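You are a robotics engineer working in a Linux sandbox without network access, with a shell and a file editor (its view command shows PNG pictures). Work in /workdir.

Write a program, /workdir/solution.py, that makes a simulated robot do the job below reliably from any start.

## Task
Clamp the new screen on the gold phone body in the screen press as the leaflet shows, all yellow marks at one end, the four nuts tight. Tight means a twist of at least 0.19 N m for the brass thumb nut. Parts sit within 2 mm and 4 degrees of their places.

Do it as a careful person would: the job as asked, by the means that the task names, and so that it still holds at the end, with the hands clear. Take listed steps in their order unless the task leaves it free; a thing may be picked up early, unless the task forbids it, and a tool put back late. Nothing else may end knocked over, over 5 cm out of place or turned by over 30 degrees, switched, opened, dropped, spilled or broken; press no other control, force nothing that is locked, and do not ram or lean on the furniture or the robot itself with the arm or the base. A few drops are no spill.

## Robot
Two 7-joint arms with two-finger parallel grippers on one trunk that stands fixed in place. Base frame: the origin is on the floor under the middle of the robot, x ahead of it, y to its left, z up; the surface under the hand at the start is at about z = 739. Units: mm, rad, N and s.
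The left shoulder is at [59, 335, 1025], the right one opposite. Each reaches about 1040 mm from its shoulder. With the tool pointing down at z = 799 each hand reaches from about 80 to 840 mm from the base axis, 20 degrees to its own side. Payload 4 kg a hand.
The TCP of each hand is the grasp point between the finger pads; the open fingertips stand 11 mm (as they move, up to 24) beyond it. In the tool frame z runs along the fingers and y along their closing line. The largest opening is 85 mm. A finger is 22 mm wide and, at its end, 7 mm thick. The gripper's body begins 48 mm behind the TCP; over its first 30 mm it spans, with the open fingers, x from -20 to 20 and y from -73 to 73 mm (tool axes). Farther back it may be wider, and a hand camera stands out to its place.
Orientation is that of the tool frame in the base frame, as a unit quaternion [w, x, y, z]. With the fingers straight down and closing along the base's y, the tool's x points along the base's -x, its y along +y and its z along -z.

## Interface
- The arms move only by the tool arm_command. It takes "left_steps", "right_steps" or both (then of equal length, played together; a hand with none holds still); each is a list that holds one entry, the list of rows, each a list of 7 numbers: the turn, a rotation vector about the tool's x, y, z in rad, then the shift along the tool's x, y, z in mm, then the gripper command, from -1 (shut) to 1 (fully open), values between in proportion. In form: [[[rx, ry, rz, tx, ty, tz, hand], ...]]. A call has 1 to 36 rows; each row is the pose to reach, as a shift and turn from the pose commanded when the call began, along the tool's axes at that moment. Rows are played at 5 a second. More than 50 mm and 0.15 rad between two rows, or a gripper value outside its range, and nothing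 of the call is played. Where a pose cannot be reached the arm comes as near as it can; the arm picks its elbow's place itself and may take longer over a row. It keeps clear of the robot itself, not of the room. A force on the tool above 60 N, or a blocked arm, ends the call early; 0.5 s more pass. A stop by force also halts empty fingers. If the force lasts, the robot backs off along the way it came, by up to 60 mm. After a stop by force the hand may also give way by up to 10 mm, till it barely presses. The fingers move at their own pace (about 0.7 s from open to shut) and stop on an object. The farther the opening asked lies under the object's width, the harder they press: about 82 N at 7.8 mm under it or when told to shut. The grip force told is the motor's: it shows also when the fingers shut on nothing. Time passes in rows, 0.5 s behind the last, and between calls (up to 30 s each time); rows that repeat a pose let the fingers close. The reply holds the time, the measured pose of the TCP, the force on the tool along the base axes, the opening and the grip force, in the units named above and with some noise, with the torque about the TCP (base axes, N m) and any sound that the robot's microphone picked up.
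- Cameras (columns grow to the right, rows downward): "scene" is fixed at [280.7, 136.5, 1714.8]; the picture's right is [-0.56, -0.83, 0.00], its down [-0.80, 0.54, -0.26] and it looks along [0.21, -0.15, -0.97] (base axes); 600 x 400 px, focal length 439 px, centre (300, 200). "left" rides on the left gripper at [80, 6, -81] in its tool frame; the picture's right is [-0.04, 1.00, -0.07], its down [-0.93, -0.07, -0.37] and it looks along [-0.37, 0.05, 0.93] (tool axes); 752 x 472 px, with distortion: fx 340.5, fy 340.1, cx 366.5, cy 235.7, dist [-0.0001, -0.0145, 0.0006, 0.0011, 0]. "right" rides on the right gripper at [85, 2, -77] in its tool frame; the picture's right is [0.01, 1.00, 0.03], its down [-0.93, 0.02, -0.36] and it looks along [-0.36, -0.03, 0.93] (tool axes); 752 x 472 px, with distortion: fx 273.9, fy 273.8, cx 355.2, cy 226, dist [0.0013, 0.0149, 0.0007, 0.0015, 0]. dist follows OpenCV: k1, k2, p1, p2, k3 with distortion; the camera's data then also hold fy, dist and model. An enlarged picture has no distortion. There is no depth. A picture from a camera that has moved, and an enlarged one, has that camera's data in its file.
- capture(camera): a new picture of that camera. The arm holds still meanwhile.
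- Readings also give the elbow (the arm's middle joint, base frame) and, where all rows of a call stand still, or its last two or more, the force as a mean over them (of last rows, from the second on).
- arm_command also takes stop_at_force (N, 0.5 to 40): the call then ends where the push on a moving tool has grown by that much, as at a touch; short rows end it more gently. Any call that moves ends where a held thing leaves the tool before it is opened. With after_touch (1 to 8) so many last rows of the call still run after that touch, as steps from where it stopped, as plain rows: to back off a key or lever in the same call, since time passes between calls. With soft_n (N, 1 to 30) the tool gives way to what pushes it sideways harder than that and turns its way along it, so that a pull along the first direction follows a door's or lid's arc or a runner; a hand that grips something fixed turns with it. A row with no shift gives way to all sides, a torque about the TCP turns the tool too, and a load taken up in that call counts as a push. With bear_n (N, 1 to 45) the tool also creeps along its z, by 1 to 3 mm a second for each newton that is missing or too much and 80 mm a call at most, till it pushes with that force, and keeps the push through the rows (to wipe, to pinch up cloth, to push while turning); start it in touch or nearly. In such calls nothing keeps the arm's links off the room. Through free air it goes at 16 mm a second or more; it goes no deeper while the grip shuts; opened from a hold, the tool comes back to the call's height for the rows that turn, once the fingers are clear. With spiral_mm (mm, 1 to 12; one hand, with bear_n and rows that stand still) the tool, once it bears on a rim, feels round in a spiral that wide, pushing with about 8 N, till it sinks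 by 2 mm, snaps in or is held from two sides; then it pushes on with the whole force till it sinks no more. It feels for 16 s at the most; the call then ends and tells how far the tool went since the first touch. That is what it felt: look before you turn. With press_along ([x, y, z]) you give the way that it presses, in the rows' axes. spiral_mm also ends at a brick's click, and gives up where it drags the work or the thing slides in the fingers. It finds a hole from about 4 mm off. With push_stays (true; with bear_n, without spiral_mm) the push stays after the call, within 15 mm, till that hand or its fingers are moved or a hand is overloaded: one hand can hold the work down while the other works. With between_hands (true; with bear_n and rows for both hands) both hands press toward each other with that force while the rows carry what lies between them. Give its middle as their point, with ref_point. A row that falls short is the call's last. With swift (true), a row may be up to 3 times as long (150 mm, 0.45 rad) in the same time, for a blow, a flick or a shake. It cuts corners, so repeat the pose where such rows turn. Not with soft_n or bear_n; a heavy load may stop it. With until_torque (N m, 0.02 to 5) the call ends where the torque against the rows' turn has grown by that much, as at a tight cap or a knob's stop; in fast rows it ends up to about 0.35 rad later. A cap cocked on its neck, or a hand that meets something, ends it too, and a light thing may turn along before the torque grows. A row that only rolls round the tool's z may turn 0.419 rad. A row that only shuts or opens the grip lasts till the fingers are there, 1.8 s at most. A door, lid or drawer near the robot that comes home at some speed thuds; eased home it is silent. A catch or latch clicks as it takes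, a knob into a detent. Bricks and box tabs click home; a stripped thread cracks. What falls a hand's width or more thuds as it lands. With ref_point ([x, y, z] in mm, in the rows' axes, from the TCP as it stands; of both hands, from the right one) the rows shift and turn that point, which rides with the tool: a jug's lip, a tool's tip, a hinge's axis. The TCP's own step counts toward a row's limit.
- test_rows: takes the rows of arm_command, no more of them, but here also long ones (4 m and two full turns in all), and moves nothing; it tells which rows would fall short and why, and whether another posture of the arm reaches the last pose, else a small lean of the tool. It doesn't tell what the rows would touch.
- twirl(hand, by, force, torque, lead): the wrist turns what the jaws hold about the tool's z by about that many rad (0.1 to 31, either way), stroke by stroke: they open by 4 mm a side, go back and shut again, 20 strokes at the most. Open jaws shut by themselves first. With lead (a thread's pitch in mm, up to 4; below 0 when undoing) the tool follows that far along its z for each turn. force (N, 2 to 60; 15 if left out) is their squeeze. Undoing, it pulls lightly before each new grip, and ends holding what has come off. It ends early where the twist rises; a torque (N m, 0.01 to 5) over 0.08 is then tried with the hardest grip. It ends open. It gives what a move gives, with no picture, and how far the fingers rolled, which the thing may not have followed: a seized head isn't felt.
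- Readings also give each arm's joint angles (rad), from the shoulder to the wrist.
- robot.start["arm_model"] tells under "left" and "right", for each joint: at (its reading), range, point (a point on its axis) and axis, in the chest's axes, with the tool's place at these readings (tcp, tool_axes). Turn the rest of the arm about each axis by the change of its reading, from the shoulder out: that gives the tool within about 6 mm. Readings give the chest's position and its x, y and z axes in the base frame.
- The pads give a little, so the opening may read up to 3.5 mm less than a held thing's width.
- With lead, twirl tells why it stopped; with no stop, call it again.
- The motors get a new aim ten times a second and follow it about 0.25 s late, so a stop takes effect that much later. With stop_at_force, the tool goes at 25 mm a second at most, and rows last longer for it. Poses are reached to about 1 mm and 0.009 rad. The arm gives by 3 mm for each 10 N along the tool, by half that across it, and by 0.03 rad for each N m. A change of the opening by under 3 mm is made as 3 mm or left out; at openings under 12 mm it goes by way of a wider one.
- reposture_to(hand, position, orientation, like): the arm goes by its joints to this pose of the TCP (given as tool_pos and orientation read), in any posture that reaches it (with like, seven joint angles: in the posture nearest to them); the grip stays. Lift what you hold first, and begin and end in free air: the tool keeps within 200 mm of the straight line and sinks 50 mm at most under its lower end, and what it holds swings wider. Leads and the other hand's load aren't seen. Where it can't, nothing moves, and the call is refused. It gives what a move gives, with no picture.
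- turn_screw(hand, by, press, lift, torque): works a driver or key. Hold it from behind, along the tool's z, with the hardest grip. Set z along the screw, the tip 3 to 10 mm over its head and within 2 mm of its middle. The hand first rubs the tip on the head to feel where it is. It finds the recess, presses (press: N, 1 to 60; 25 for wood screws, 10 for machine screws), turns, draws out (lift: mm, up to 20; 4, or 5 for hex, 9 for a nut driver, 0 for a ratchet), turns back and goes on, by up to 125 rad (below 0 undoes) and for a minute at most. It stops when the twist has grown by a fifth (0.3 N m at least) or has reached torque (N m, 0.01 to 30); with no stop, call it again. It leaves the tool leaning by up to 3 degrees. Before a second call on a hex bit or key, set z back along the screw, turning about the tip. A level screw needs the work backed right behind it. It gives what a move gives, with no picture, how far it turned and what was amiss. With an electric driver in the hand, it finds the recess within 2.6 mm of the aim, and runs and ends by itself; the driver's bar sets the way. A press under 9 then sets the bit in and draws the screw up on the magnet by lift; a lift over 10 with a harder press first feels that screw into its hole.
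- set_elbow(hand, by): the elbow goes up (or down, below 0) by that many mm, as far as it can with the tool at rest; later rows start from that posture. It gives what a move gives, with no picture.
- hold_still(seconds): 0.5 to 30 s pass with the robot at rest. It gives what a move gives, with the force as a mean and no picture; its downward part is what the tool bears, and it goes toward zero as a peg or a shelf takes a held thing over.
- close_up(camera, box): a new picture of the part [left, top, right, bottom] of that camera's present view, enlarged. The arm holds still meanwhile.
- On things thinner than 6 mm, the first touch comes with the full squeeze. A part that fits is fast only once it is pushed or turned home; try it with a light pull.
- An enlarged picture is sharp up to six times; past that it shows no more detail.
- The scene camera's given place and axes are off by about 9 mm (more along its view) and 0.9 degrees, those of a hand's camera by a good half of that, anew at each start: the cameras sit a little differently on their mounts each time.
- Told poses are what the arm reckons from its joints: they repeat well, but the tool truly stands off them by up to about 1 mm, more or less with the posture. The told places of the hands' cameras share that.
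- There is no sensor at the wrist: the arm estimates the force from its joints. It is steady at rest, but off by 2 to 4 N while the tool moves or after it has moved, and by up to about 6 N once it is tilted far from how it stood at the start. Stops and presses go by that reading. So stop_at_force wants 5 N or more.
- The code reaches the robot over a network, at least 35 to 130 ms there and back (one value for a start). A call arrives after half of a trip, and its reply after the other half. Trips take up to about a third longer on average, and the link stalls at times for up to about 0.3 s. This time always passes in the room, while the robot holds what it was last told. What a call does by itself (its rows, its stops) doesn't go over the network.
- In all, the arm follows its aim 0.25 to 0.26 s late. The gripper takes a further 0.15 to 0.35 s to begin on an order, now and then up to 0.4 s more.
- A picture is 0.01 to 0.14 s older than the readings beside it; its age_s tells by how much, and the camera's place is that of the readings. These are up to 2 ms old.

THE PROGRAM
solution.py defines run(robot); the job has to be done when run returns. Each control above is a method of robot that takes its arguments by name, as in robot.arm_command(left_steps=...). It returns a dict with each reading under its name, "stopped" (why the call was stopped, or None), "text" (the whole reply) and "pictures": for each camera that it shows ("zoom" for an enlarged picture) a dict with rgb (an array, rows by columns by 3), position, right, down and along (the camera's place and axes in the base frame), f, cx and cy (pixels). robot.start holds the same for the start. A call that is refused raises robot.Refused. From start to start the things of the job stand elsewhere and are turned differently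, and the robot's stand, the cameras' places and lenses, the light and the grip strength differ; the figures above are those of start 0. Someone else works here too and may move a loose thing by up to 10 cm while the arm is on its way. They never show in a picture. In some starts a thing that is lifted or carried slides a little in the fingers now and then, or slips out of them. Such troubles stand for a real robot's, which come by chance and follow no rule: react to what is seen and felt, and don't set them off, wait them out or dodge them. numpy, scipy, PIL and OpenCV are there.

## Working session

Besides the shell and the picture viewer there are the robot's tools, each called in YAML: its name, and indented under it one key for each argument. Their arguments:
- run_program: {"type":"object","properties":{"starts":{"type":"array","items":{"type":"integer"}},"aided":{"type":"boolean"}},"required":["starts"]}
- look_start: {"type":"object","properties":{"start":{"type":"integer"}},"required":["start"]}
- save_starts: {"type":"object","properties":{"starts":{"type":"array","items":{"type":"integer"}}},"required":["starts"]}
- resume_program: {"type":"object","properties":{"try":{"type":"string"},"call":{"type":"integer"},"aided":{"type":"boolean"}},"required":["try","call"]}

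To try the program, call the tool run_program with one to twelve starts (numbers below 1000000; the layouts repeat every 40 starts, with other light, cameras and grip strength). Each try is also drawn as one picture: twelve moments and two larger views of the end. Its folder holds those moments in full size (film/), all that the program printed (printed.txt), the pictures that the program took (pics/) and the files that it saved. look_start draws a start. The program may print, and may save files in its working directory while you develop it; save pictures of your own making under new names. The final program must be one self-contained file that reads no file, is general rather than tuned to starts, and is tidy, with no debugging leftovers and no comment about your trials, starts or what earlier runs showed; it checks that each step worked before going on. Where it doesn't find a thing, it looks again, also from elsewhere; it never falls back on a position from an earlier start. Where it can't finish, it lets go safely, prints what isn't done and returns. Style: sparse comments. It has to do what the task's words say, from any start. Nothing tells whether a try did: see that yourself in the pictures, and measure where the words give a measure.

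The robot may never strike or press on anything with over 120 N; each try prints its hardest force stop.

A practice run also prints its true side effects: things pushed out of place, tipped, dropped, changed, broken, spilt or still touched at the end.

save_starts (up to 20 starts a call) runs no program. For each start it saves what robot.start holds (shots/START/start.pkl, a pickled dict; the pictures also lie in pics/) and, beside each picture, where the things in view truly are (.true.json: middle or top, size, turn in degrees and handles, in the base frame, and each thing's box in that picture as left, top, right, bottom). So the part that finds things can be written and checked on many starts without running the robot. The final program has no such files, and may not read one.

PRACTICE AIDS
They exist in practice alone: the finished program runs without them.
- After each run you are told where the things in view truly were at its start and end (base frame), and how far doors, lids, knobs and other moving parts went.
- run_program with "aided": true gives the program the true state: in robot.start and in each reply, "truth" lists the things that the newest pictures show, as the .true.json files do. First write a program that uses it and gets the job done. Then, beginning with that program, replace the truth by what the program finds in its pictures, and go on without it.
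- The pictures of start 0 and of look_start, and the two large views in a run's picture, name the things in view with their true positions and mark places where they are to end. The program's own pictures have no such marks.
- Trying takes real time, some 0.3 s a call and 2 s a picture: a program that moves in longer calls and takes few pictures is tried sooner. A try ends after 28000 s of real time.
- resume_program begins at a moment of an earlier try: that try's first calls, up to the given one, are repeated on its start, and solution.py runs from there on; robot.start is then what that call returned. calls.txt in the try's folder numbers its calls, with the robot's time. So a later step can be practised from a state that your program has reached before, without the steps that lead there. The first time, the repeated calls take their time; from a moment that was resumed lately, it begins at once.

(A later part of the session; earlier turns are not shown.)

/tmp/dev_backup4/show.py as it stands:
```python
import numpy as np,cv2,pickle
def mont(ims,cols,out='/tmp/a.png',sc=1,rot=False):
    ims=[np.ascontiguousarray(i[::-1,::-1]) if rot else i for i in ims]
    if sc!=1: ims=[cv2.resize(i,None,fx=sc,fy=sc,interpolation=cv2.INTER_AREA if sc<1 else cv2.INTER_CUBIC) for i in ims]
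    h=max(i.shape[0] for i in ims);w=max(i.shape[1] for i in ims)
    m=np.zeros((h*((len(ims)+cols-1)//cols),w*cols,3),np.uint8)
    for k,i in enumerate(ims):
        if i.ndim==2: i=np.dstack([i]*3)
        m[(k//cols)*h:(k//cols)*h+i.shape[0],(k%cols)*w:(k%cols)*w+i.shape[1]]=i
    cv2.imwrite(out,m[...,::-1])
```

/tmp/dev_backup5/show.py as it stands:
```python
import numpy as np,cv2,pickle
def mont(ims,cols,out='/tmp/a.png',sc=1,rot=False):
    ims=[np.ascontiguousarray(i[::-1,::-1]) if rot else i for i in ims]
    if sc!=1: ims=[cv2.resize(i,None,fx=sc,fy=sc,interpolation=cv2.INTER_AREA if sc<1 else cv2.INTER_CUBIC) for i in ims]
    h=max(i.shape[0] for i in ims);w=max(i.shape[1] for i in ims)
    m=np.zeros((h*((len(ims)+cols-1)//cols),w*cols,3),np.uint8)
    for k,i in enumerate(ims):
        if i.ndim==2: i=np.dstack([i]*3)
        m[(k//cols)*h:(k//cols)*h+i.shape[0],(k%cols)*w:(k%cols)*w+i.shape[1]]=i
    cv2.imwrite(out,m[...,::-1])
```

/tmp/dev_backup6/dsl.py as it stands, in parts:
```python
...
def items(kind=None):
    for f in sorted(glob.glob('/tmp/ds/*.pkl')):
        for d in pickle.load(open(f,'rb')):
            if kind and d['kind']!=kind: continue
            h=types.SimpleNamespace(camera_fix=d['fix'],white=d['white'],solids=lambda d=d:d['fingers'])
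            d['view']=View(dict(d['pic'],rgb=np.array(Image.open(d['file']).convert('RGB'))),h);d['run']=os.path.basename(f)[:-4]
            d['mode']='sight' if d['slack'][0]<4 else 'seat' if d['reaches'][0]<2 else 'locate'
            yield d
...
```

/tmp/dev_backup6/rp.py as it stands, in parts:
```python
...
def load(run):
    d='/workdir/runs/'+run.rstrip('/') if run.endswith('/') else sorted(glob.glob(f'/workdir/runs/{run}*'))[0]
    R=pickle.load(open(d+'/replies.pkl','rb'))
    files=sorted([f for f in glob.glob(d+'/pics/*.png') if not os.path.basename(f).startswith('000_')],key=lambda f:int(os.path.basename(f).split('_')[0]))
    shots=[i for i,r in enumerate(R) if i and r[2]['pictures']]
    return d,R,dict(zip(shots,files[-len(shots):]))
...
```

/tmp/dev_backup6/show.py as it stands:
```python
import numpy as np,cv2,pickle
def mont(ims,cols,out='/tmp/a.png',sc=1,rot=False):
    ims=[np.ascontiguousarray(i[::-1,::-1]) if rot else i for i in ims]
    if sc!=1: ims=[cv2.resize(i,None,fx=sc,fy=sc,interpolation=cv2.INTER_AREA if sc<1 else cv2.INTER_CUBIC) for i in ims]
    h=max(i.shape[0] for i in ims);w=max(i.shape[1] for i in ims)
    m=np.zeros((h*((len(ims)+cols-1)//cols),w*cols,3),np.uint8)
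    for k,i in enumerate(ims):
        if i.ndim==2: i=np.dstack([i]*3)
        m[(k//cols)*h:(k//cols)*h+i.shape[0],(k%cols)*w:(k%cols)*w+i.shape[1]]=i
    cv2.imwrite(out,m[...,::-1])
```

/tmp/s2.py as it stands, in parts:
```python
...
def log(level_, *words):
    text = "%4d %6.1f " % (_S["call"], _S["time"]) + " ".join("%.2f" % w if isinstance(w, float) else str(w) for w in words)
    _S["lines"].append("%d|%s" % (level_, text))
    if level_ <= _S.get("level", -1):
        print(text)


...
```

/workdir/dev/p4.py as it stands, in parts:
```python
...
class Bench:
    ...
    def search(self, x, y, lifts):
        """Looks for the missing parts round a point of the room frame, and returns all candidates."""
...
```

```bash
cd /workdir && cat dev/p3.py; sed -n 150,322p dev/p1.py
```

```text
# ------------------------------------------------------------------- hands

DOWN = frame(turn=(0, 180, 0))
UPPER_ARM, FOREARM, WRIST = 420.8, 314.4, 309.5
STRETCH = 726
WIDEST = 85
PAD = 11


def pointing_down(yaw, tilt=0):
    """At yaw 0 the camera is on the side of -x; a tilt about the closing line lowers it."""
    return frame(turn=(0, 0, yaw)) @ frame(turn=(0, -tilt, 0)) @ DOWN


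def fingertip(opening):
    return np.sqrt(57.15 ** 2 - (opening / 2 - 5.4) ** 2) - 32.55


def hand_boxes(opening):
    """Extents along the tool's axes: three boxes for each finger, then body, camera and wrist."""
    tip, boxes = fingertip(opening), []
    for side in (-1, 1):
        for half, thickness, zs in ((PAD, 7, (tip - 38, tip)), (7.5, 13.5, (tip - 45, tip - 6)),
                                    (18, 31, (-60, tip - 41))):
            boxes.append(((-half, half), (side * opening / 2, side * (opening / 2 + thickness)), zs))
    return boxes + [((-20, 20), (-45, 45), (-77, -47)), ((-52, 58), (-40, 40), (-130, -77)),
                    ((58, 110), (-22, 22), (-115, -76)), ((-50, 50), (-50, 50), (-200, -150))]


@functools.lru_cache(maxsize=None)
def hand_points(opening):
    points = []
    for index, extents in enumerate(hand_boxes(opening)):
        pitch = 4 if index < 6 else 14
        for axis, (low, high) in enumerate(extents):
            spans = list(extents)
            spans[axis] = np.linspace(low, high, 2 + int(abs(high - low) / pitch))
            points += itertools.product(*spans)
    return np.unique(points, axis=0)


class Hand:
    def __init__(self, robot, side):
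        self.robot, self.side = robot, side
        self.sign = 1 if side == "left" else -1
        start = robot.start
        self.shoulder = np.add(start["chest position"], start["arm_model"][side]["point"][1])
        self.read(start)
        self.aim, self.grip = self.pose, min(self.opening, WIDEST)
        self.mount = inv(self.pose) @ camera_pose(start["pictures"][side])
        self.camera_fix = np.eye(4)
        self.first_view = View(start["pictures"][side], self)
        self.white = white_point(self.first_view.rgb)
        self.press = np.eye(4)
        self.part = self.grasp = self.hold = None
        self.parked = False

    def read(self, reply):
        def reading(name):
            return np.array(reply[f"{self.side}_{name}"], float)

        self.pose = frame(reading("tool_pos"))
        self.pose[:3, :3] = Rotation.from_quat(np.roll(reading("orientation"), -1)).as_matrix()
        self.opening = reading("opening")
        self.force, self.twist = reading("ft_force"), reading("ft_torque")[2]
        self.roll = 180 - np.degrees(reading("joint angles")[6])

    def pinches(self):
        return self.opening > self.grip + 2

    def deflected(self):
        return norm((self.pose - self.aim)[:2, 3]) > 5

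    def posture(self, pose):
        """The arm's stretch, the wrist's bend and the last joint's roll, with the elbow up."""
        wrist = apply(pose, (0, 0, -WRIST)) - self.shoulder
        stretch, out = norm(wrist), unit(wrist)
        ahead = min((UPPER_ARM ** 2 - FOREARM ** 2 + stretch ** 2) / (2 * stretch), UPPER_ARM)
        elbow = ahead * out + np.sqrt(UPPER_ARM ** 2 - ahead ** 2) * unit((0, 0, 1) - out[2] * out)
        x, y, z = unit(elbow - wrist) @ pose[:3, :3]
        return stretch, np.degrees(np.arccos(-z)), self.sign * np.degrees(np.arctan2(y, x)) % 360

    def strain(self, pose):
        stretch, bend, roll = self.posture(pose)
        if stretch > STRETCH or not 18 < bend < 108 or abs(roll - 180) > 160:
            return np.inf
        return max(0, stretch - 695) / 20 + max(0, abs(roll - 180) - 135) / 20

    def reaches(self, pose):
        return self.strain(pose) < np.inf

    def drawn_in(self, pose, stretch):
        wrist = apply(pose, (0, 0, -WRIST)) - self.shoulder
        return frame(unit(wrist * (1, 1, 0)) * min(0, stretch - norm(wrist))) @ pose

    def route(self, start, goal):
        """An eased row of poses within reach that turns the way round which the wrist allows."""
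        yaws = [heading(pose @ DOWN) for pose in (start, goal)]
        leans = [turn_of(level(0, 0, 0, -yaw) @ pose @ DOWN) for yaw, pose in zip(yaws, (start, goal))]
        stretches, _, rolls = zip(self.posture(start), self.posture(goal))
        rolled = self.sign * (rolls[1] - (self.roll if start is self.aim else rolls[0]))
        spin = (yaws[1] - yaws[0] + 180) % 360 - 180
        shift, swing = goal[:3, 3] - start[:3, 3], leans[1] - leans[0]
        if abs(spin) > 8 or norm(shift[:2]) > 40:
            spin += 360 * round((rolled - spin) / 360)
        rows = max(norm(shift) / 45, (abs(spin) + norm(swing)) / 7.8, norm(swing) / 5.5)
        for count in itertools.count(max(0, int(np.ceil(rows - 1.4)))):
            pace = np.r_[0.5, np.ones(count), 0.6, 0.25, 0.05]
            poses = [level(*start[:3, 3] + share * shift, yaws[0] + share * spin)
                     @ frame(turn=leans[0] + share * swing) @ DOWN for share in np.cumsum(pace) / pace.sum()]
            poses = [self.drawn_in(pose, max(STRETCH - 3, *stretches)) for pose in poses]
            if norm(np.diff([start, *poses], axis=0)[:, :3, 3]).max() < 48:
                return poses

    def follow(self, poses, **options):
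        """Plays the poses and tells why the arm did not get to the last, if it did not."""
        for first in range(0, len(poses), 22):
            chunk, rows = poses[first:first + 22], [np.zeros(7)]
            for pose in chunk:
                step = inv(self.aim) @ pose
                turn = np.radians(turn_of(step))
                if norm(turn - rows[-1][:3]) > np.pi:
                    turn -= 2 * np.pi * unit(turn)
                rows.append(np.r_[turn, step[:3, 3], 2 * self.grip / WIDEST - 1])
            reply = self.robot.arm_command(**{f"{self.side}_steps": [np.array(rows[1:]).tolist()]}, **options)
            self.read(reply)
            error = inv(chunk[-1]) @ self.pose
            fell_short = "as far as the arm can" in reply["text"]
            trouble = reply["stopped"] or ("out of reach" if fell_short else None)
            log(2, "  move", self.side, len(chunk), "err", self.pose[:3, 3] - chunk[-1][:3, 3], turn_of(error), "F", self.force, "open", self.opening, "T", self.twist, "roll %.0f/%.0f" % (self.roll, self.posture(self.pose)[2]), extra(reply))  # DEV
            if trouble:
                self.aim = self.pose
                return trouble
            self.aim = chunk[-1]
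            if norm(self.force) < 6:
                self.aim = self.aim @ frame(0.3 * error[:3, 3], 0.3 * turn_of(error))
        return None

    def move(self, goal):
        trouble = self.follow(self.route(self.aim, goal))
        if trouble:
            raise Retry(f"the {self.side} hand was stopped: {trouble}")

    def feel(self, goals, pace, force):
        """Goes slowly through the goals and tells whether it was stopped on the way."""
        poses = [self.aim]
        for goal in goals:
            start, step = poses[-1], inv(poses[-1]) @ goal
            count = 1 + int(max(norm(step[:3, 3]) / pace, norm(turn_of(step)) / 3))
            poses += [start @ frame(share * step[:3, 3], share * turn_of(step))
                      for share in np.arange(1, count + 1) / count]
        return self.follow(poses[1:], stop_at_force=force)

        self.grip = np.clip(opening, 0, WIDEST)
        self.follow([self.aim])

    def solids(self):
        return moved(np.array([box(*extents) for extents in hand_boxes(self.opening)[:6]]), self.pose)

    def look(self, points=None):
        """A new view, enlarged round the points if they leave room for that."""
        whole = self.first_view
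        size = np.array(whole.rgb.shape[1::-1])
        zoom = 1
        if points is not None:
            pixels = whole.pixels(apply(inv(self.pose @ self.mount @ self.camera_fix), points))
            low, high = pixels.min(0), pixels.max(0)
            zoom = min(4, *size / (high - low + 1))
        if zoom < 1.25:
            picture = self.robot.capture(camera=self.side)["pictures"][self.side]
        else:
            corner = np.clip((low + high - size / zoom) / 2, 0, size - size / zoom)
            window = np.r_[corner, corner + size / zoom].astype(int).tolist()
            picture = self.robot.close_up(camera=self.side, box=window)["pictures"]["zoom"]
        return View(picture, self)


def rectangle(x0, x1, y0, y1, z, cue=ANY, cut=0, pitch=6):
    nx, ny = (max(2, round((size - 2 * cut) / pitch)) for size in (x1 - x0, y1 - y0))
    return np.r_[line((x0 + cut, y0, z), (x1 - cut, y0, z), nx, cue),
                 line((x1, y0 + cut, z), (x1, y1 - cut, z), ny + 2, cue),
                 line((x1 - cut, y1, z), (x0 + cut, y1, z), nx, cue),
                 line((x0, y1 - cut, z), (x0, y0 + cut, z), ny + 2, cue)]


def circle(x, y, z, radius, count, cue=ANY):
    out = ring(count)
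    return np.c_[out * radius + (x, y), np.full(count, z), -out[:, 1], out[:, 0],
                 np.zeros(count), np.tile(cue, (count, 1))]


def bore(x, radius, bottom, count):
    return np.r_[circle(x, 0, 0, radius, count, DARK), circle(x, 0, bottom, radius, count, -DARK)]


def rounded(a, b, radius, z):
    arcs = circle(0, 0, z, radius, 12)
    arcs[:, :2] += np.sign(arcs[:, :2]) * (a - radius, b - radius)
    return np.r_[rectangle(-a, a, -b, b, z, cut=radius), arcs]


def grid(xs, ys):
    return np.array(list(itertools.product(xs, ys)), float)


class Shape:
    """A thing's edges, upright rods, solids and coloured patches; a limp one has some give."""

    def __init__(self, scale, height, edges, solids, rods=(), tint=ANY, patches=(), give=0):
        def sunk(points, depth):
            return scale * np.c_[points, np.full(len(points), -depth)]

        self.height, self.tint, self.give = height * scale, tint, give
        self.edges = np.concatenate(edges) * np.r_[[scale] * 3, [1] * 6]
        self.solids = np.array(solids) * (1, 1, 1, scale)
        self.rods = np.array(rods) * scale
        self.patches = [(colour, sunk(points, tint.any() * height / 3)) for colour, points in patches]
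        self.core = np.concatenate([sunk(points, height / 2) for _, points in patches])

    def seen_from(self, eye):
        edges = [self.edges]
        for x, y, radius, bottom, top in self.rods:
            toward = eye[:2] - (x, y)
            cos = min(1, radius / norm(toward))
            toward = unit(toward)
            for side in (-1, 1):
                across = side * np.sqrt(1 - cos ** 2) * np.array([-toward[1], toward[0]])
                rim = (x, y) + radius * (cos * toward + across)
                edges.append(line((*rim, bottom), (*rim, top), 2 + int((top - bottom) / 6)))
        edges = np.concatenate(edges)
        edges = edges[~blocked(self.solids, edges[:, :3], eye, -0.25)]
        if self.tint.any():
            sight = edges[:, :3] - eye
            left = unit(np.cross(edges[:, 3:6], sight))
            filled = [blocked(self.solids, eye + 2 * (sight + side * left), eye) for side in (0.7, -0.7)]
            edges[:, 6:] += np.outer(filled[0] * 1.0 - filled[1], self.tint)
        return edges


class Assembly:
    """Shapes that move as one, each with its pose."""
    give = 0

    def __init__(self, members):
        self.members = members

    def seen_from(self, eye):
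        solids, edges = [moved(shape.solids, pose) for shape, pose in self.members], []
        for index, (shape, pose) in enumerate(self.members):
            own = shape.seen_from(apply(inv(pose), eye))
            own = np.c_[apply(pose, own[:, :3]), own[:, 3:6] @ pose[:3, :3].T, own[:, 6:]]
            others = np.concatenate([NOTHING, *solids[:index], *solids[index + 1:]])
            edges.append(own[~blocked(others, own[:, :3], eye, -0.4)])
        return np.concatenate(edges)


def press_shape(scale):
    edges = [rectangle(-58, 58, -25, 25, 5.35, RED), rectangle(-58, 58, -25, 25, 0, RED),
             rectangle(-90.05, -80, -24, 24, 0, YELLOW, pitch=4)]
    solids = [box((-58, 58), (-25, 25), (-1, 5.3)), box((-92, 92), (-62, 62), (-BASE_HEIGHT, 0))]
    rods = []
    for corner in CORNERS:
        x, y = STUD[:2] * corner
        edges += [circle(x, y, STUD[2], 1.95, 8), circle(x, y, SHOULDER, 5.05, 10)]
        rods += [(x, y, 5.95, 1, SHOULDER - 1), (x, y, 3, SHOULDER + 3, STUD[2] - 1.5)]
        solids += [cylinder(x, y, 5.95, 0, SHOULDER), cylinder(x, y, 3, 0, STUD[2])]
        x, y = PIN[:2] * corner
        rods.append((x, y, 2.5, 0, 6))
        solids.append(cylinder(x, y, 2.5, 0, PIN[2]))
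    return Shape(scale, BASE_HEIGHT, edges, solids, rods,
                 patches=[("red", grid((-48, -24, 0, 24, 48), (-17, 0, 17))),
                          ("yellow", grid([-85], (-16, 0, 16))),
                          ("grey", grid((-70, 70), (-35, 0, 35)))])


def mould_shape(scale):
    end, inner, back, face, tip, foot, wall, top = 37.9, 29.6, -6.9, 7, 24.1, -19.9, 2.1, 4.1
    edges = [line((-end, back, z), (end, back, z), 12) for z in (0, foot)]
    edges += [line((-inner, face, z), (inner, face, z), 10) for z in (wall, foot)]
    solids = [box((-end, end), (back, face), (foot, 0)), box((-end, end), (3.6, face), (foot, 3))]
    for side in (-1, 1):
        a, b = side * end, side * inner
        edges.append(bore(side * PIN[1], 2.98, foot, 14))
        edges += [line((a, back, z), (a, 3, z), 3) for z in (0, foot)]
        for z in (wall, foot):
            edges += [line((x, face, z), (x, tip, z), 4) for x in (a, b)]
            edges.append(line((a, tip, z), (b, tip, z), 3))
        edges += [line((side * x, face + 1.4, top), (side * x, 22.7, top), 3) for x in (31, 36.45)]
        edges.append(line((side * 31, 22.7, top), (side * 36.45, 22.7, top), 2))
        edges += [line((x, y, foot), (x, y, -1), 4) for x, y in ((a, back), (a, tip), (b, tip))]
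        solids += [box((a, b), (3.6, tip), (foot, wall)),
                   box((side * 31, side * 36.45), (4.5, 22.7), (0, top))]
    green = np.r_[grid((-33, -14, 0, 14, 33), (-3, 3)), grid((-34, 34), (11, 16, 21))]
    return Shape(scale, -foot, edges, solids, tint=GREEN, patches=[("green", green)])


def body_shape(scale):
    edges = [rounded(61.9, 29, 9.1, 0), rounded(61.9, 29, 9.1, -6.05),
             rectangle(-57.9, -45.7, -20, 20, -0.1, YELLOW),
             rectangle(-30, 48, -25, 5, -0.8, DARK), rectangle(-44, 48, 8, 25, -1.1, DARK),
             rectangle(49.8, 57, -22, 22, -0.8, DARK)]
    solids = [slab(61.9, 29, 9.1, 6) @ frame((0, 0, 1.4))]
    return Shape(scale, 7.4, edges, solids,
                 patches=[("yellow", grid([-52], (-14, -7, 0, 7, 14))),
                          ("grey", grid((-20, -10, 30, 40), (-18, -2))),
                          ("light", grid([-37], (-19, -14, -9, 0)))])


def screen_shape(scale):
    edges = [rounded(61.9, 29, 9.1, 0), rounded(61.9, 29, 9.1, -2.7),
             rectangle(-48, 48.2, -25.55, 25.55, 0, DARK), rectangle(-60, -49.9, -18, 18, 0, YELLOW)]
    return Shape(scale, 2.8, edges, [slab(61.9, 29, 9.1, 2.8)],
                 patches=[("yellow", grid([-55], (-12, -6, 0, 6, 12))),
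                          ("dark", grid((-40, -34, 0, 38), (-16, 0, 16))),
                          ("light", grid([55], (-18, -10, 10, 18)))])


def foam_shape(scale):
    edges = [rounded(61.3, 28.4, 8.3, z) for z in (0, -5)]
    return Shape(scale, 5, edges, [slab(61.3, 28.4, 8.3, 5)], tint=ORANGE, give=1.7,
                 patches=[("orange", grid((-54, -27, 0, 27, 54), (-22, 0, 22)))])


def plate_shape(scale):
    edges = [rounded(61.2, 28.25, 8.2, z) for z in (-0.2, -7.7)]
    return Shape(scale, 8, edges, [slab(61.2, 28.25, 8.2, 7.7) @ frame((0, 0, 0.2))],
                 patches=[("black", grid((-53, -37, -18, 0, 18, 37, 53), (-19, 0, 19))),
                          ("plain", grid((-52, -44, -36, -18, 0, 18, 36, 44, 52), (-16, -6, 6, 16)))])


def bar_shape(scale):
    edges = [rectangle(-58.9, 58.9, -9.85, 9.85, z) for z in (-0.1, -7.9)]
    edges += [bore(side * STUD[1], 3.75, -8, 14) for side in (-1, 1)]
    edges += [line((58.9 * i, 9.85 * j, -8), (58.9 * i, 9.85 * j, 0), 2) for i, j in CORNERS]
    return Shape(scale, 8, edges, [box((-58.9, 58.9), (-9.85, 9.85), (-7.9, -0.1))], tint=BLUE,
                 patches=[("blue", grid((-55, -38, -19, 0, 19, 38, 55), (-6, 0, 6)))])


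def nut_shape(scale):
    edges = [circle(0, 0, z, 12.8, 50) for z in (0, -10)]
    edges += [circle(0, 0, -14, 6.65, 24), bore(0, 3.32, -14, 24)]
    rods = [(0, 0, 12.87, -10, 0), (0, 0, 6.65, -14, -10)]
    return Shape(scale, 14, edges, [cylinder(*rod) for rod in rods], rods, YELLOW,
                 patches=[("yellow", ring(10, 8.5))])


SHAPES = dict(mould=mould_shape, body=body_shape, screen=screen_shape, foam=foam_shape,
              plate=plate_shape, bar=bar_shape, nut=nut_shape)
```

```bash
cd /workdir && python dev/rp.py 025_start1/ 3 229 238 240 247 380 389 && sed -n 1004,1030p runs/025_start1/log.txt | sed -E 's/ +/ /g; s/\[ /[/g; s/ \]/]/g' | cut -c1-170; grep -h "bunched\|sight foam" runs/02[0-4]*/log.txt runs/025_start18/log.txt | sed -E 's/ +/ /g; s/\[ /[/g; s/ \]/]/g' | cut -c1-100 | head -90
```

```text
1| 227 491.2 plan foam ways_to_seat 2.0 right w 61/71 [0. -0. 13.43] tilt 1 lean 0 roll 296 | tilt -0 lean 0 roll 296 | (-0.0 0.0 22.1 y0.0 s0.0)
2| 228 500.6 move right 13 err [0.07 0.15 -0.48] [-0.11 0.02 -0.07] F [-0.2 -0.3 -0.3] open 71.2 T 0.07 roll 301/296 
1| 229 500.6 locate foam (-4.3 -0.7 23.2 y0.7 s0.5) 0.97 c1.00 [0.2 0.03 0.39] [0.01 0.14 0.2] T[-0.4 -0.9 -4.6] yaw -93.0/-93 tilt 0
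2| 230 503.9 move right 13 err [-0.25 -0.32 -0.21] [-0.12 0.33 -0.03] F [0.5 0.2 0.7] open 71.2 T -0.02 roll 303/296 
2| 231 504.7 move right 1 err [-0.07 -0.52 0.23] [-0.09 0.07 -0.02] F [0. 0.1 0.] open 71.2 T 0.03 roll 303/296 
2| 232 507.0 move right 1 err [3.25 -0.57 5.26] [0.26 -0.12 0.31] F [-0.2 -0.2 -0.7] open 50.8 T 0.04 roll 302/296 ['stopped in row 1 (right hand): the held thing left th
2| 233 507.9 move right 1 err [-0.3 0.7 1.6] [-0. -0.16 -0.08] F [-0.2 -0.8 1.8] open 39.2 T -0.08 roll 302/296 
2| 234 509.5 move right 1 err [-0.21 1.09 2.92] [0.08 -0.03 -0.3] F [-1.3 -0.7 4.8] open 20.0 T -0.10 roll 302/295 
1| 234 509.5 bunched 20.0 [-1.3 -0.7 4.8] T[-2.4 -0.9 -3.6] yaw -94.0/-93 tilt 0
2| 235 511.4 move right 4 err [-0.35 0.26 -1.76] [-0.02 0.06 -0.05] F [0.2 -0.4 -1.5] open 23.5 T 0.04 roll 302/296 
2| 236 512.8 move right 4 err [-0.04 -0.02 -0.69] [0.06 -0.04 -0.03] F [0.7 -1.3 0.] open 23.5 T -0.01 roll 301/296 
2| 237 514.2 move right 4 err [-0.56 0.03 -0.72] [-0.04 -0.05 -0.07] F [1. -0.4 0.9] open 23.5 T 0.16 roll 301/296 
1| 238 514.2 sight foam c0.33 T[-2.5 -4.2 67.8] yaw -94.0/-93 tilt 0
2| 238 514.2 press 0.90 [-0.03 0.21 1.04] 0.02
2| 239 516.8 move right 9 err [-0.38 -0.2 -1.41] [-0.19 -0.06 -0.05] F [0.3 -0.1 1.5] open 23.5 T -0.03 roll 302/295 
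1| 240 516.8 sight foam c0.73 T[-2.2 -4.4 23.2] yaw -94.0/-93 tilt 0
2| 241 520.3 move right 14 err [0.22 0. 2.51] [-0.03 -0.06 -0.05] F [-1.4 1.2 6.1] open 23.5 T -0.12 roll 302/295 
1| 241 520.3 down foam [0.22 0. 2.51] [-1.4 1.2 6.1]
2| 242 522.3 move right 1 err [0.12 -0.4 2.41] [-0.11 0.02 -0.05] F [0.3 0.8 1.5] open 36.5 T -0.07 roll 302/295 
2| 243 523.5 move right 1 err [0.08 -0.38 1.69] [-0.07 0.02 -0.04] F [0.4 0.8 1.5] open 48.5 T -0.07 roll 302/295 
2| 244 524.7 move right 1 err [0.06 -0.16 1.18] [-0.05 0.01 -0.02] F [0.4 0.8 1.6] open 61.5 T -0.09 roll 302/295 
2| 245 525.7 move right 1 err [0.04 -0.21 0.83] [-0.04 0.01 -0.02] F [0.4 0.8 1.6] open 69.5 T -0.07 roll 302/295 
2| 246 527.2 move right 5 err [-0.49 -0.15 -1.88] [-0.03 0.01 -0.01] F [-0.6 -0.3 -1.4] open 69.5 T -0.02 roll 302/295 
1| 247 527.2 locate foam (-2.9 1.5 25.0 y-0.0 s4.3) 1.00 c1.00 [-2.9 1.47 1.16] [-0.21 4.27 -0.03] T[-0.1 -1.2 -1.8] yaw -94.0/-93 tilt 0
2| 247 527.2 press 0.88 [0.1 -0.2 0.9] -0.01
0| 247 527.2 placed foam off [-3.01 1.68 1.29] [-0.22 4.23 -0.02]
0| 247 527.2 RETRY foam it does not sit in its place
1| 111 193.7 bunched 21.2 [-0.1 -0.4 7.4] 
1| 115 198.6 sight foam c1.00 
1| 117 202.5 sight foam c1.00 
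1| 124 244.5 bunched 22.0 [-3. 1.2 5.2] 
1| 150 288.4 bunched 22.5 [4.1 -2.9 7.3] 
1| 154 293.6 sight foam c0.67 
1| 156 297.8 sight foam c0.67 
1| 145 282.6 bunched 20.5 [-1.3 1.3 6.4] 
1| 149 287.5 sight foam c0.89 
1| 151 290.0 sight foam c0.89 
1| 142 247.0 bunched 23.6 [-1.3 0. 7.1] 
1| 146 251.7 sight foam c0.56 
1| 148 255.9 sight foam c0.56 
1| 102 179.9 bunched 22.0 [-2.9 -1.1 5.6] 
1| 106 184.8 sight foam c0.97 
1| 108 188.7 sight foam c0.96 
1| 118 200.8 bunched 19.7 [-2.1 1. 6.8] 
1| 122 205.7 sight foam c1.00 
1| 124 209.5 sight foam c1.00 
1| 105 184.9 bunched 20.8 [0.8 -0.9 -0.1] 
1| 109 189.9 sight foam c0.89 
1| 111 192.4 sight foam c1.00 
1| 116 196.2 bunched 21.6 [-2.2 -2. 5.8] 
1| 120 201.0 sight foam c0.67 
1| 122 203.4 sight foam c0.67 
1| 125 236.5 bunched 22.8 [-0.4 -0.6 6.7] 
1| 129 242.8 sight foam c0.79 
1| 131 245.5 sight foam c0.79 
1| 118 206.1 bunched 21.9 [-2.7 -0.6 6.9] 
1| 122 211.2 sight foam c1.00 
1| 124 213.8 sight foam c1.00 
1| 120 235.6 bunched 20.8 [-2.5 0. 7.2] 
1| 124 240.6 sight foam c0.89 
1| 126 244.7 sight foam c0.89 
1| 119 219.1 bunched 21.5 [-1.3 -0.4 7.4] T[0.9 0.3 -2.3] yaw -87.0/-87 tilt 0
1| 123 223.9 sight foam c1.00 T[0.4 0.6 -9.1] yaw -87.0/-87 tilt 0
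1| 125 227.7 sight foam c1.00 T[0.4 0.4 -8.9] yaw -87.0/-87 tilt 0
1| 148 279.0 bunched 21.9 [0. 0.3 4.1] T[-0.2 0.4 -2.6] yaw -95.0/-95 tilt 0
1| 152 284.1 sight foam c1.00 T[-0.4 0.3 -9.5] yaw -95.0/-95 tilt 0
1| 154 288.0 sight foam c1.00 T[0.2 0.5 -8.6] yaw -95.0/-95 tilt 0
1| 119 221.0 bunched 21.5 [-1.8 -1.5 6.5] T[0.7 0.2 -2.7] yaw -87.0/-87 tilt 1
1| 123 225.6 sight foam c1.00 T[0.9 0.5 -10.5] yaw -87.0/-87 tilt 1
1| 125 229.5 sight foam c1.00 T[0.9 0.4 -10.7] yaw -88.0/-87 tilt 1
1| 119 248.4 bunched 21.6 [-1.8 -0.7 6.5] T[0.8 0.4 -3.] yaw -96.0/-96 tilt 1
1| 123 253.2 sight foam c1.00 T[0.2 -0.3 -10.8] yaw -96.0/-96 tilt 1
1| 125 257.4 sight foam c1.00 T[0.5 -0.5 -10.1] yaw -96.0/-96 tilt 1
1| 210 505.0 bunched 19.2 [-0.5 -1.9 3.1] T[-3.4 -0.3 -6.1] yaw -84.0/-84 tilt 9
1| 227 539.9 bunched 18.0 [-1.8 0.5 -1.] T[21.1 0. -21.1] yaw -42.0/-80 tilt 93
1| 286 667.4 bunched 20.4 [-2.7 -2.8 1.] T[0.8 -13.2 -2.3] yaw -54.0/-55 tilt 66
1| 290 672.9 sight foam c0.33 T[18.7 11.4 59.3] yaw -30.0/-84 tilt 25
1| 292 675.6 sight foam c0.56 T[19.1 12.6 17.3] yaw -30.0/-84 tilt 25
1| 297 683.7 sight foam c0.56 T[17.1 10.9 16.9] yaw -23.0/-84 tilt 4
1| 302 692.1 sight foam c0.56 T[17.9 11.9 18.] yaw -22.0/-84 tilt 5
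1| 307 700.6 sight foam c0.56 T[17.1 11.6 16.7] yaw -21.0/-84 tilt 2
1| 312 709.0 sight foam c0.56 T[17.2 11.1 17.2] yaw -20.0/-84 tilt 2
1| 317 717.0 sight foam c0.56 T[17.2 11.5 16.6] yaw -20.0/-84 tilt 1
1| 352 803.6 bunched 19.2 [-1.7 -3.1 3.3] T[-1.5 -9.3 -20.4] yaw -35.0/-20 tilt 79
1| 385 882.0 bunched 20.9 [-0.4 1.4 5.7] T[-4.5 -0.7 -18.6] yaw -2.0/-3 tilt 21
1| 389 888.1 sight foam c0.89 T[3.2 -0.6 -8.5] yaw -84.0/-84 tilt 21
1| 391 892.1 sight foam c0.89 T[3.9 -1.3 -8.6] yaw -84.0/-84 tilt 21
1| 179 408.3 bunched 20.5 [-0.6 -0.3 5.6] T[1.1 -4.2 -4.9] yaw -95.0/-95 tilt 9
1| 198 461.5 bunched 21.3 [-1. -1.1 3.9] T[-6.7 -0.4 -17.8] yaw -78.0/-75 tilt 16
1| 202 466.6 sight foam c0.00 T[11.7 118. 70.1] yaw -79.0/-95 tilt 16
1| 250 567.7 bunched 20.5 [-0.8 -1.1 3.1] T[-7. -2.3 -16.3] yaw -81.0/-73 tilt 19
1| 254 573.1 sight foam c0.00 T[-3.6 114.1 69.2] yaw -81.0/-95 tilt 16
1| 302 673.7 bunched 20.5 [0.6 -0.1 4.5] T[-7.7 1.4 -19.5] yaw -87.0/-75 tilt 8
1| 307 683.3 sight foam c0.00 T[-18.3 115.6 70.9] yaw -88.0/85 tilt 11
1| 330 757.5 bunched 20.5 [-1.7 -3.8 4.7] T[-11.2 7.4 4.9] yaw -90.0/-87 tilt 11
1| 334 762.0 sight foam c0.00 T[-36.2 114.8 66.8] yaw -87.0/-95 tilt 7
1| 382 872.3 bunched 20.5 [0.7 -0.1 0.] T[0. -2.3 -0.2] yaw -87.0/-87 tilt 3
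1| 386 876.9 sight foam c0.67 T[1.6 1.9 -11.6] yaw -95.0/-95 tilt 7
1| 388 879.4 sight foam c0.67 T[1.2 1.2 -11.8] yaw -95.0/-95 tilt 7
1| 179 412.4 bunched 22.8 [-3.1 -0.4 8.] T[-0.4 -1.3 -4.8] yaw -89.0/-90 tilt 1
1| 213 535.6 bunched 23.7 [-4.9 -3.9 8.2] T[21.5 7.2 7.7] yaw -61.0/-69 tilt 66
1| 217 541.2 sight foam c0.01 T[9.8 122.6 79.3] yaw -34.0/-89 tilt 15
1| 249 605.0 bunched 21.9 [-2.8 -4.1 6.] T[7.8 13.4 -11.] yaw -34.0/-33 tilt 73
1| 276 650.1 bunched 22.8 [2. 2.4 6.4] T[-2.8 -2. -9.4] yaw -46.0/-47 tilt 1
1| 280 655.3 sight foam c0.78 T[-0.3 -2.5 -4.5] yaw -89.0/-89 tilt 0
1| 282 659.3 sight foam c0.69 T[-0.1 -2.7 -4.6] yaw -89.0/-89 tilt 0
1| 170 338.2 bunched 21.6 [-2.1 -2.3 5.6] T[1.3 2.3 -1.3] yaw -87.0/-86 tilt 7
1| 188 374.2 bunched 21.6 [-2.6 -2.5 4.] T[-0.1 0.1 -7.1] yaw -87.0/-87 tilt 0
1| 192 378.2 sight foam c1.00 T[0.6 0.5 -6.9] yaw -87.0/-87 tilt 0
1| 194 380.8 sight foam c1.00 T[0.3 0.5 -7.1] yaw -87.0/-87 tilt 0
```

View /tmp/m.png

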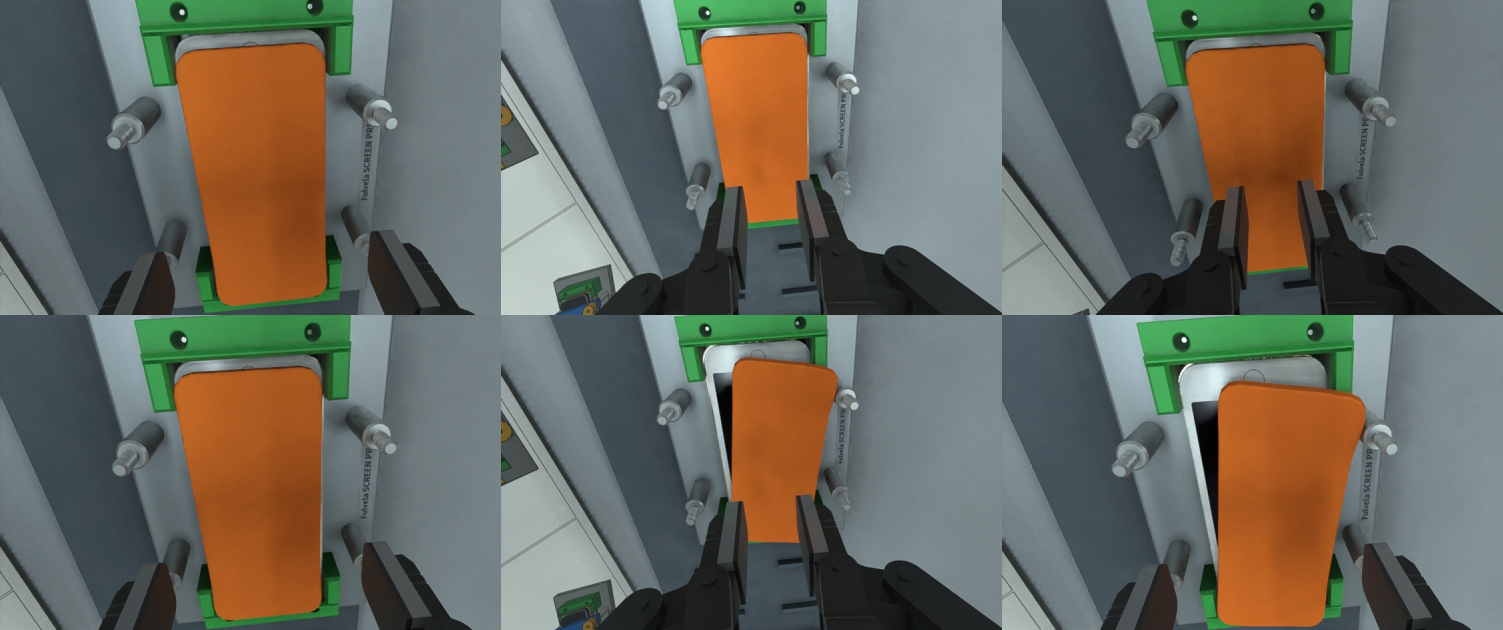

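```bash
cd /workdir && grep -H "sight foam" runs/02[0-4]*/log.txt runs/01[6-9]*/log.txt | awk '{print $1,$2,$6}' | sed 's#runs/##; s#/log.txt:1|##' | awk '{a[$1]=a[$1]" "$2":"$3} END{for(k in a) print k,a[k]}' | sort | cut -c1-150; python - <<'E'
import glob,re,collections
S=collections.defaultdict(list)
for f in sorted(glob.glob('runs/02[0-5]*/log.txt')+glob.glob('runs/01[6-9]*/log.txt')):
    last=None
    for l in open(f):
        m=re.search(r'locate (\w+) \(.*?\) ([\d.]+) c([\d.]+)',l)
        if m: last=m.groups()
        if ' placed ' in l and last: S[last[0]].append((float(last[1]),float(last[2])))
import numpy as np
for k,v in S.items():
    v=np.array(v);print(k,len(v),'support',np.sort(v[:,0])[:8],'share',np.sort(v[:,1])[:8])
E
```

```text
016_start17  107:c1.00 109:c0.84
016_start8  124:c0.89 126:c0.89
017_start17  159:c0.89 161:c0.89
017_start19  113:c0.67 115:c0.67
017_start5  118:c0.86 120:c0.78
017_start6  106:c1.00 108:c1.00
019_start1  164:c0.67 166:c0.67
019_start11  106:c1.00 108:c1.00
019_start12  105:c1.00 107:c1.00
019_start13  110:c0.89 112:c0.89
019_start7  121:c0.79 123:c0.95
019_start9  172:c0.89 174:c0.89
020_start14  115:c1.00 117:c1.00
020_start2  154:c0.67 156:c0.67
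020_start7  149:c0.89 151:c0.89
020_start9  146:c0.56 148:c0.56
021_start0  106:c0.97 108:c0.96
021_start15  122:c1.00 124:c1.00
021_start16  109:c0.89 111:c1.00
021_start18  120:c0.67 122:c0.67
021_start3  129:c0.79 131:c0.79
021_start4  122:c1.00 124:c1.00
021_start8  124:c0.89 126:c0.89
022_start10  123:c1.00 125:c1.00
022_start4  152:c1.00 154:c1.00
023_start10  123:c1.00 125:c1.00
023_start4  123:c1.00 125:c1.00
024_start12  290:c0.33 292:c0.56 297:c0.56 302:c0.56 307:c0.56 312:c0.56 317:c0.56 389:c0.89 391:c0.89
024_start15  202:c0.00 254:c0.00 307:c0.00 334:c0.00 386:c0.67 388:c0.67
024_start3  217:c0.01 280:c0.78 282:c0.69
mould 68 support [0.88 0.9  0.9  0.91 0.91 0.92 0.92 0.92] share [0.99 1.   1.   1.   1.   1.   1.   1.  ]
body 36 support [0.95 0.95 0.95 0.96 0.97 0.97 0.98 0.98] share [1. 1. 1. 1. 1. 1. 1. 1.]
screen 36 support [0.89 0.89 0.91 0.91 0.92 0.92 0.92 0.92] share [0.91 0.98 1.   1.   1.   1.   1.   1.  ]
foam 44 support [0.75 0.84 0.9  0.97 0.99 0.99 0.99 0.99] share [0.73 0.73 1.   1.   1.   1.   1.   1.  ]
plate 39 support [0.87 0.87 0.87 0.89 0.89 0.89 0.9  0.9 ] share [0.87 0.98 0.99 0.99 0.99 1.   1.   1.  ]
bar 63 support [0.77 0.83 0.84 0.85 0.85 0.85 0.85 0.87] share [0.89 0.96 0.96 1.   1.   1.   1.   1.  ]
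nut 106 support [0.84 0.85 0.86 0.9  0.9  0.91 0.91 0.92] share [0.76 0.91 0.96 0.97 0.97 0.98 0.99 0.99]
```

```bash
cd /workdir && cat > /tmp/mm.py <<'E'
import sys
sys.path.insert(0,'/workdir/dev')
import numpy as np
from PIL import Image
from rp import load
from show import mont
ims=[]
for a in sys.argv[2:]:
    r,c=a.split(':');d,R,F=load(r+'/');ims.append(np.array(Image.open(F[int(c)]).convert('RGB')))
mont(ims,int(sys.argv[1]),'/tmp/m.png',sc=min(1,2/int(sys.argv[1])))
E
python /tmp/mm.py 4 020_start9:146 020_start9:148 020_start2:154 020_start2:156 021_start18:120 021_start3:129 021_start4:122 021_start4:124 024_start15:386 024_start3:280 024_start12:290 024_start12:389
```

```text
(no output)
```

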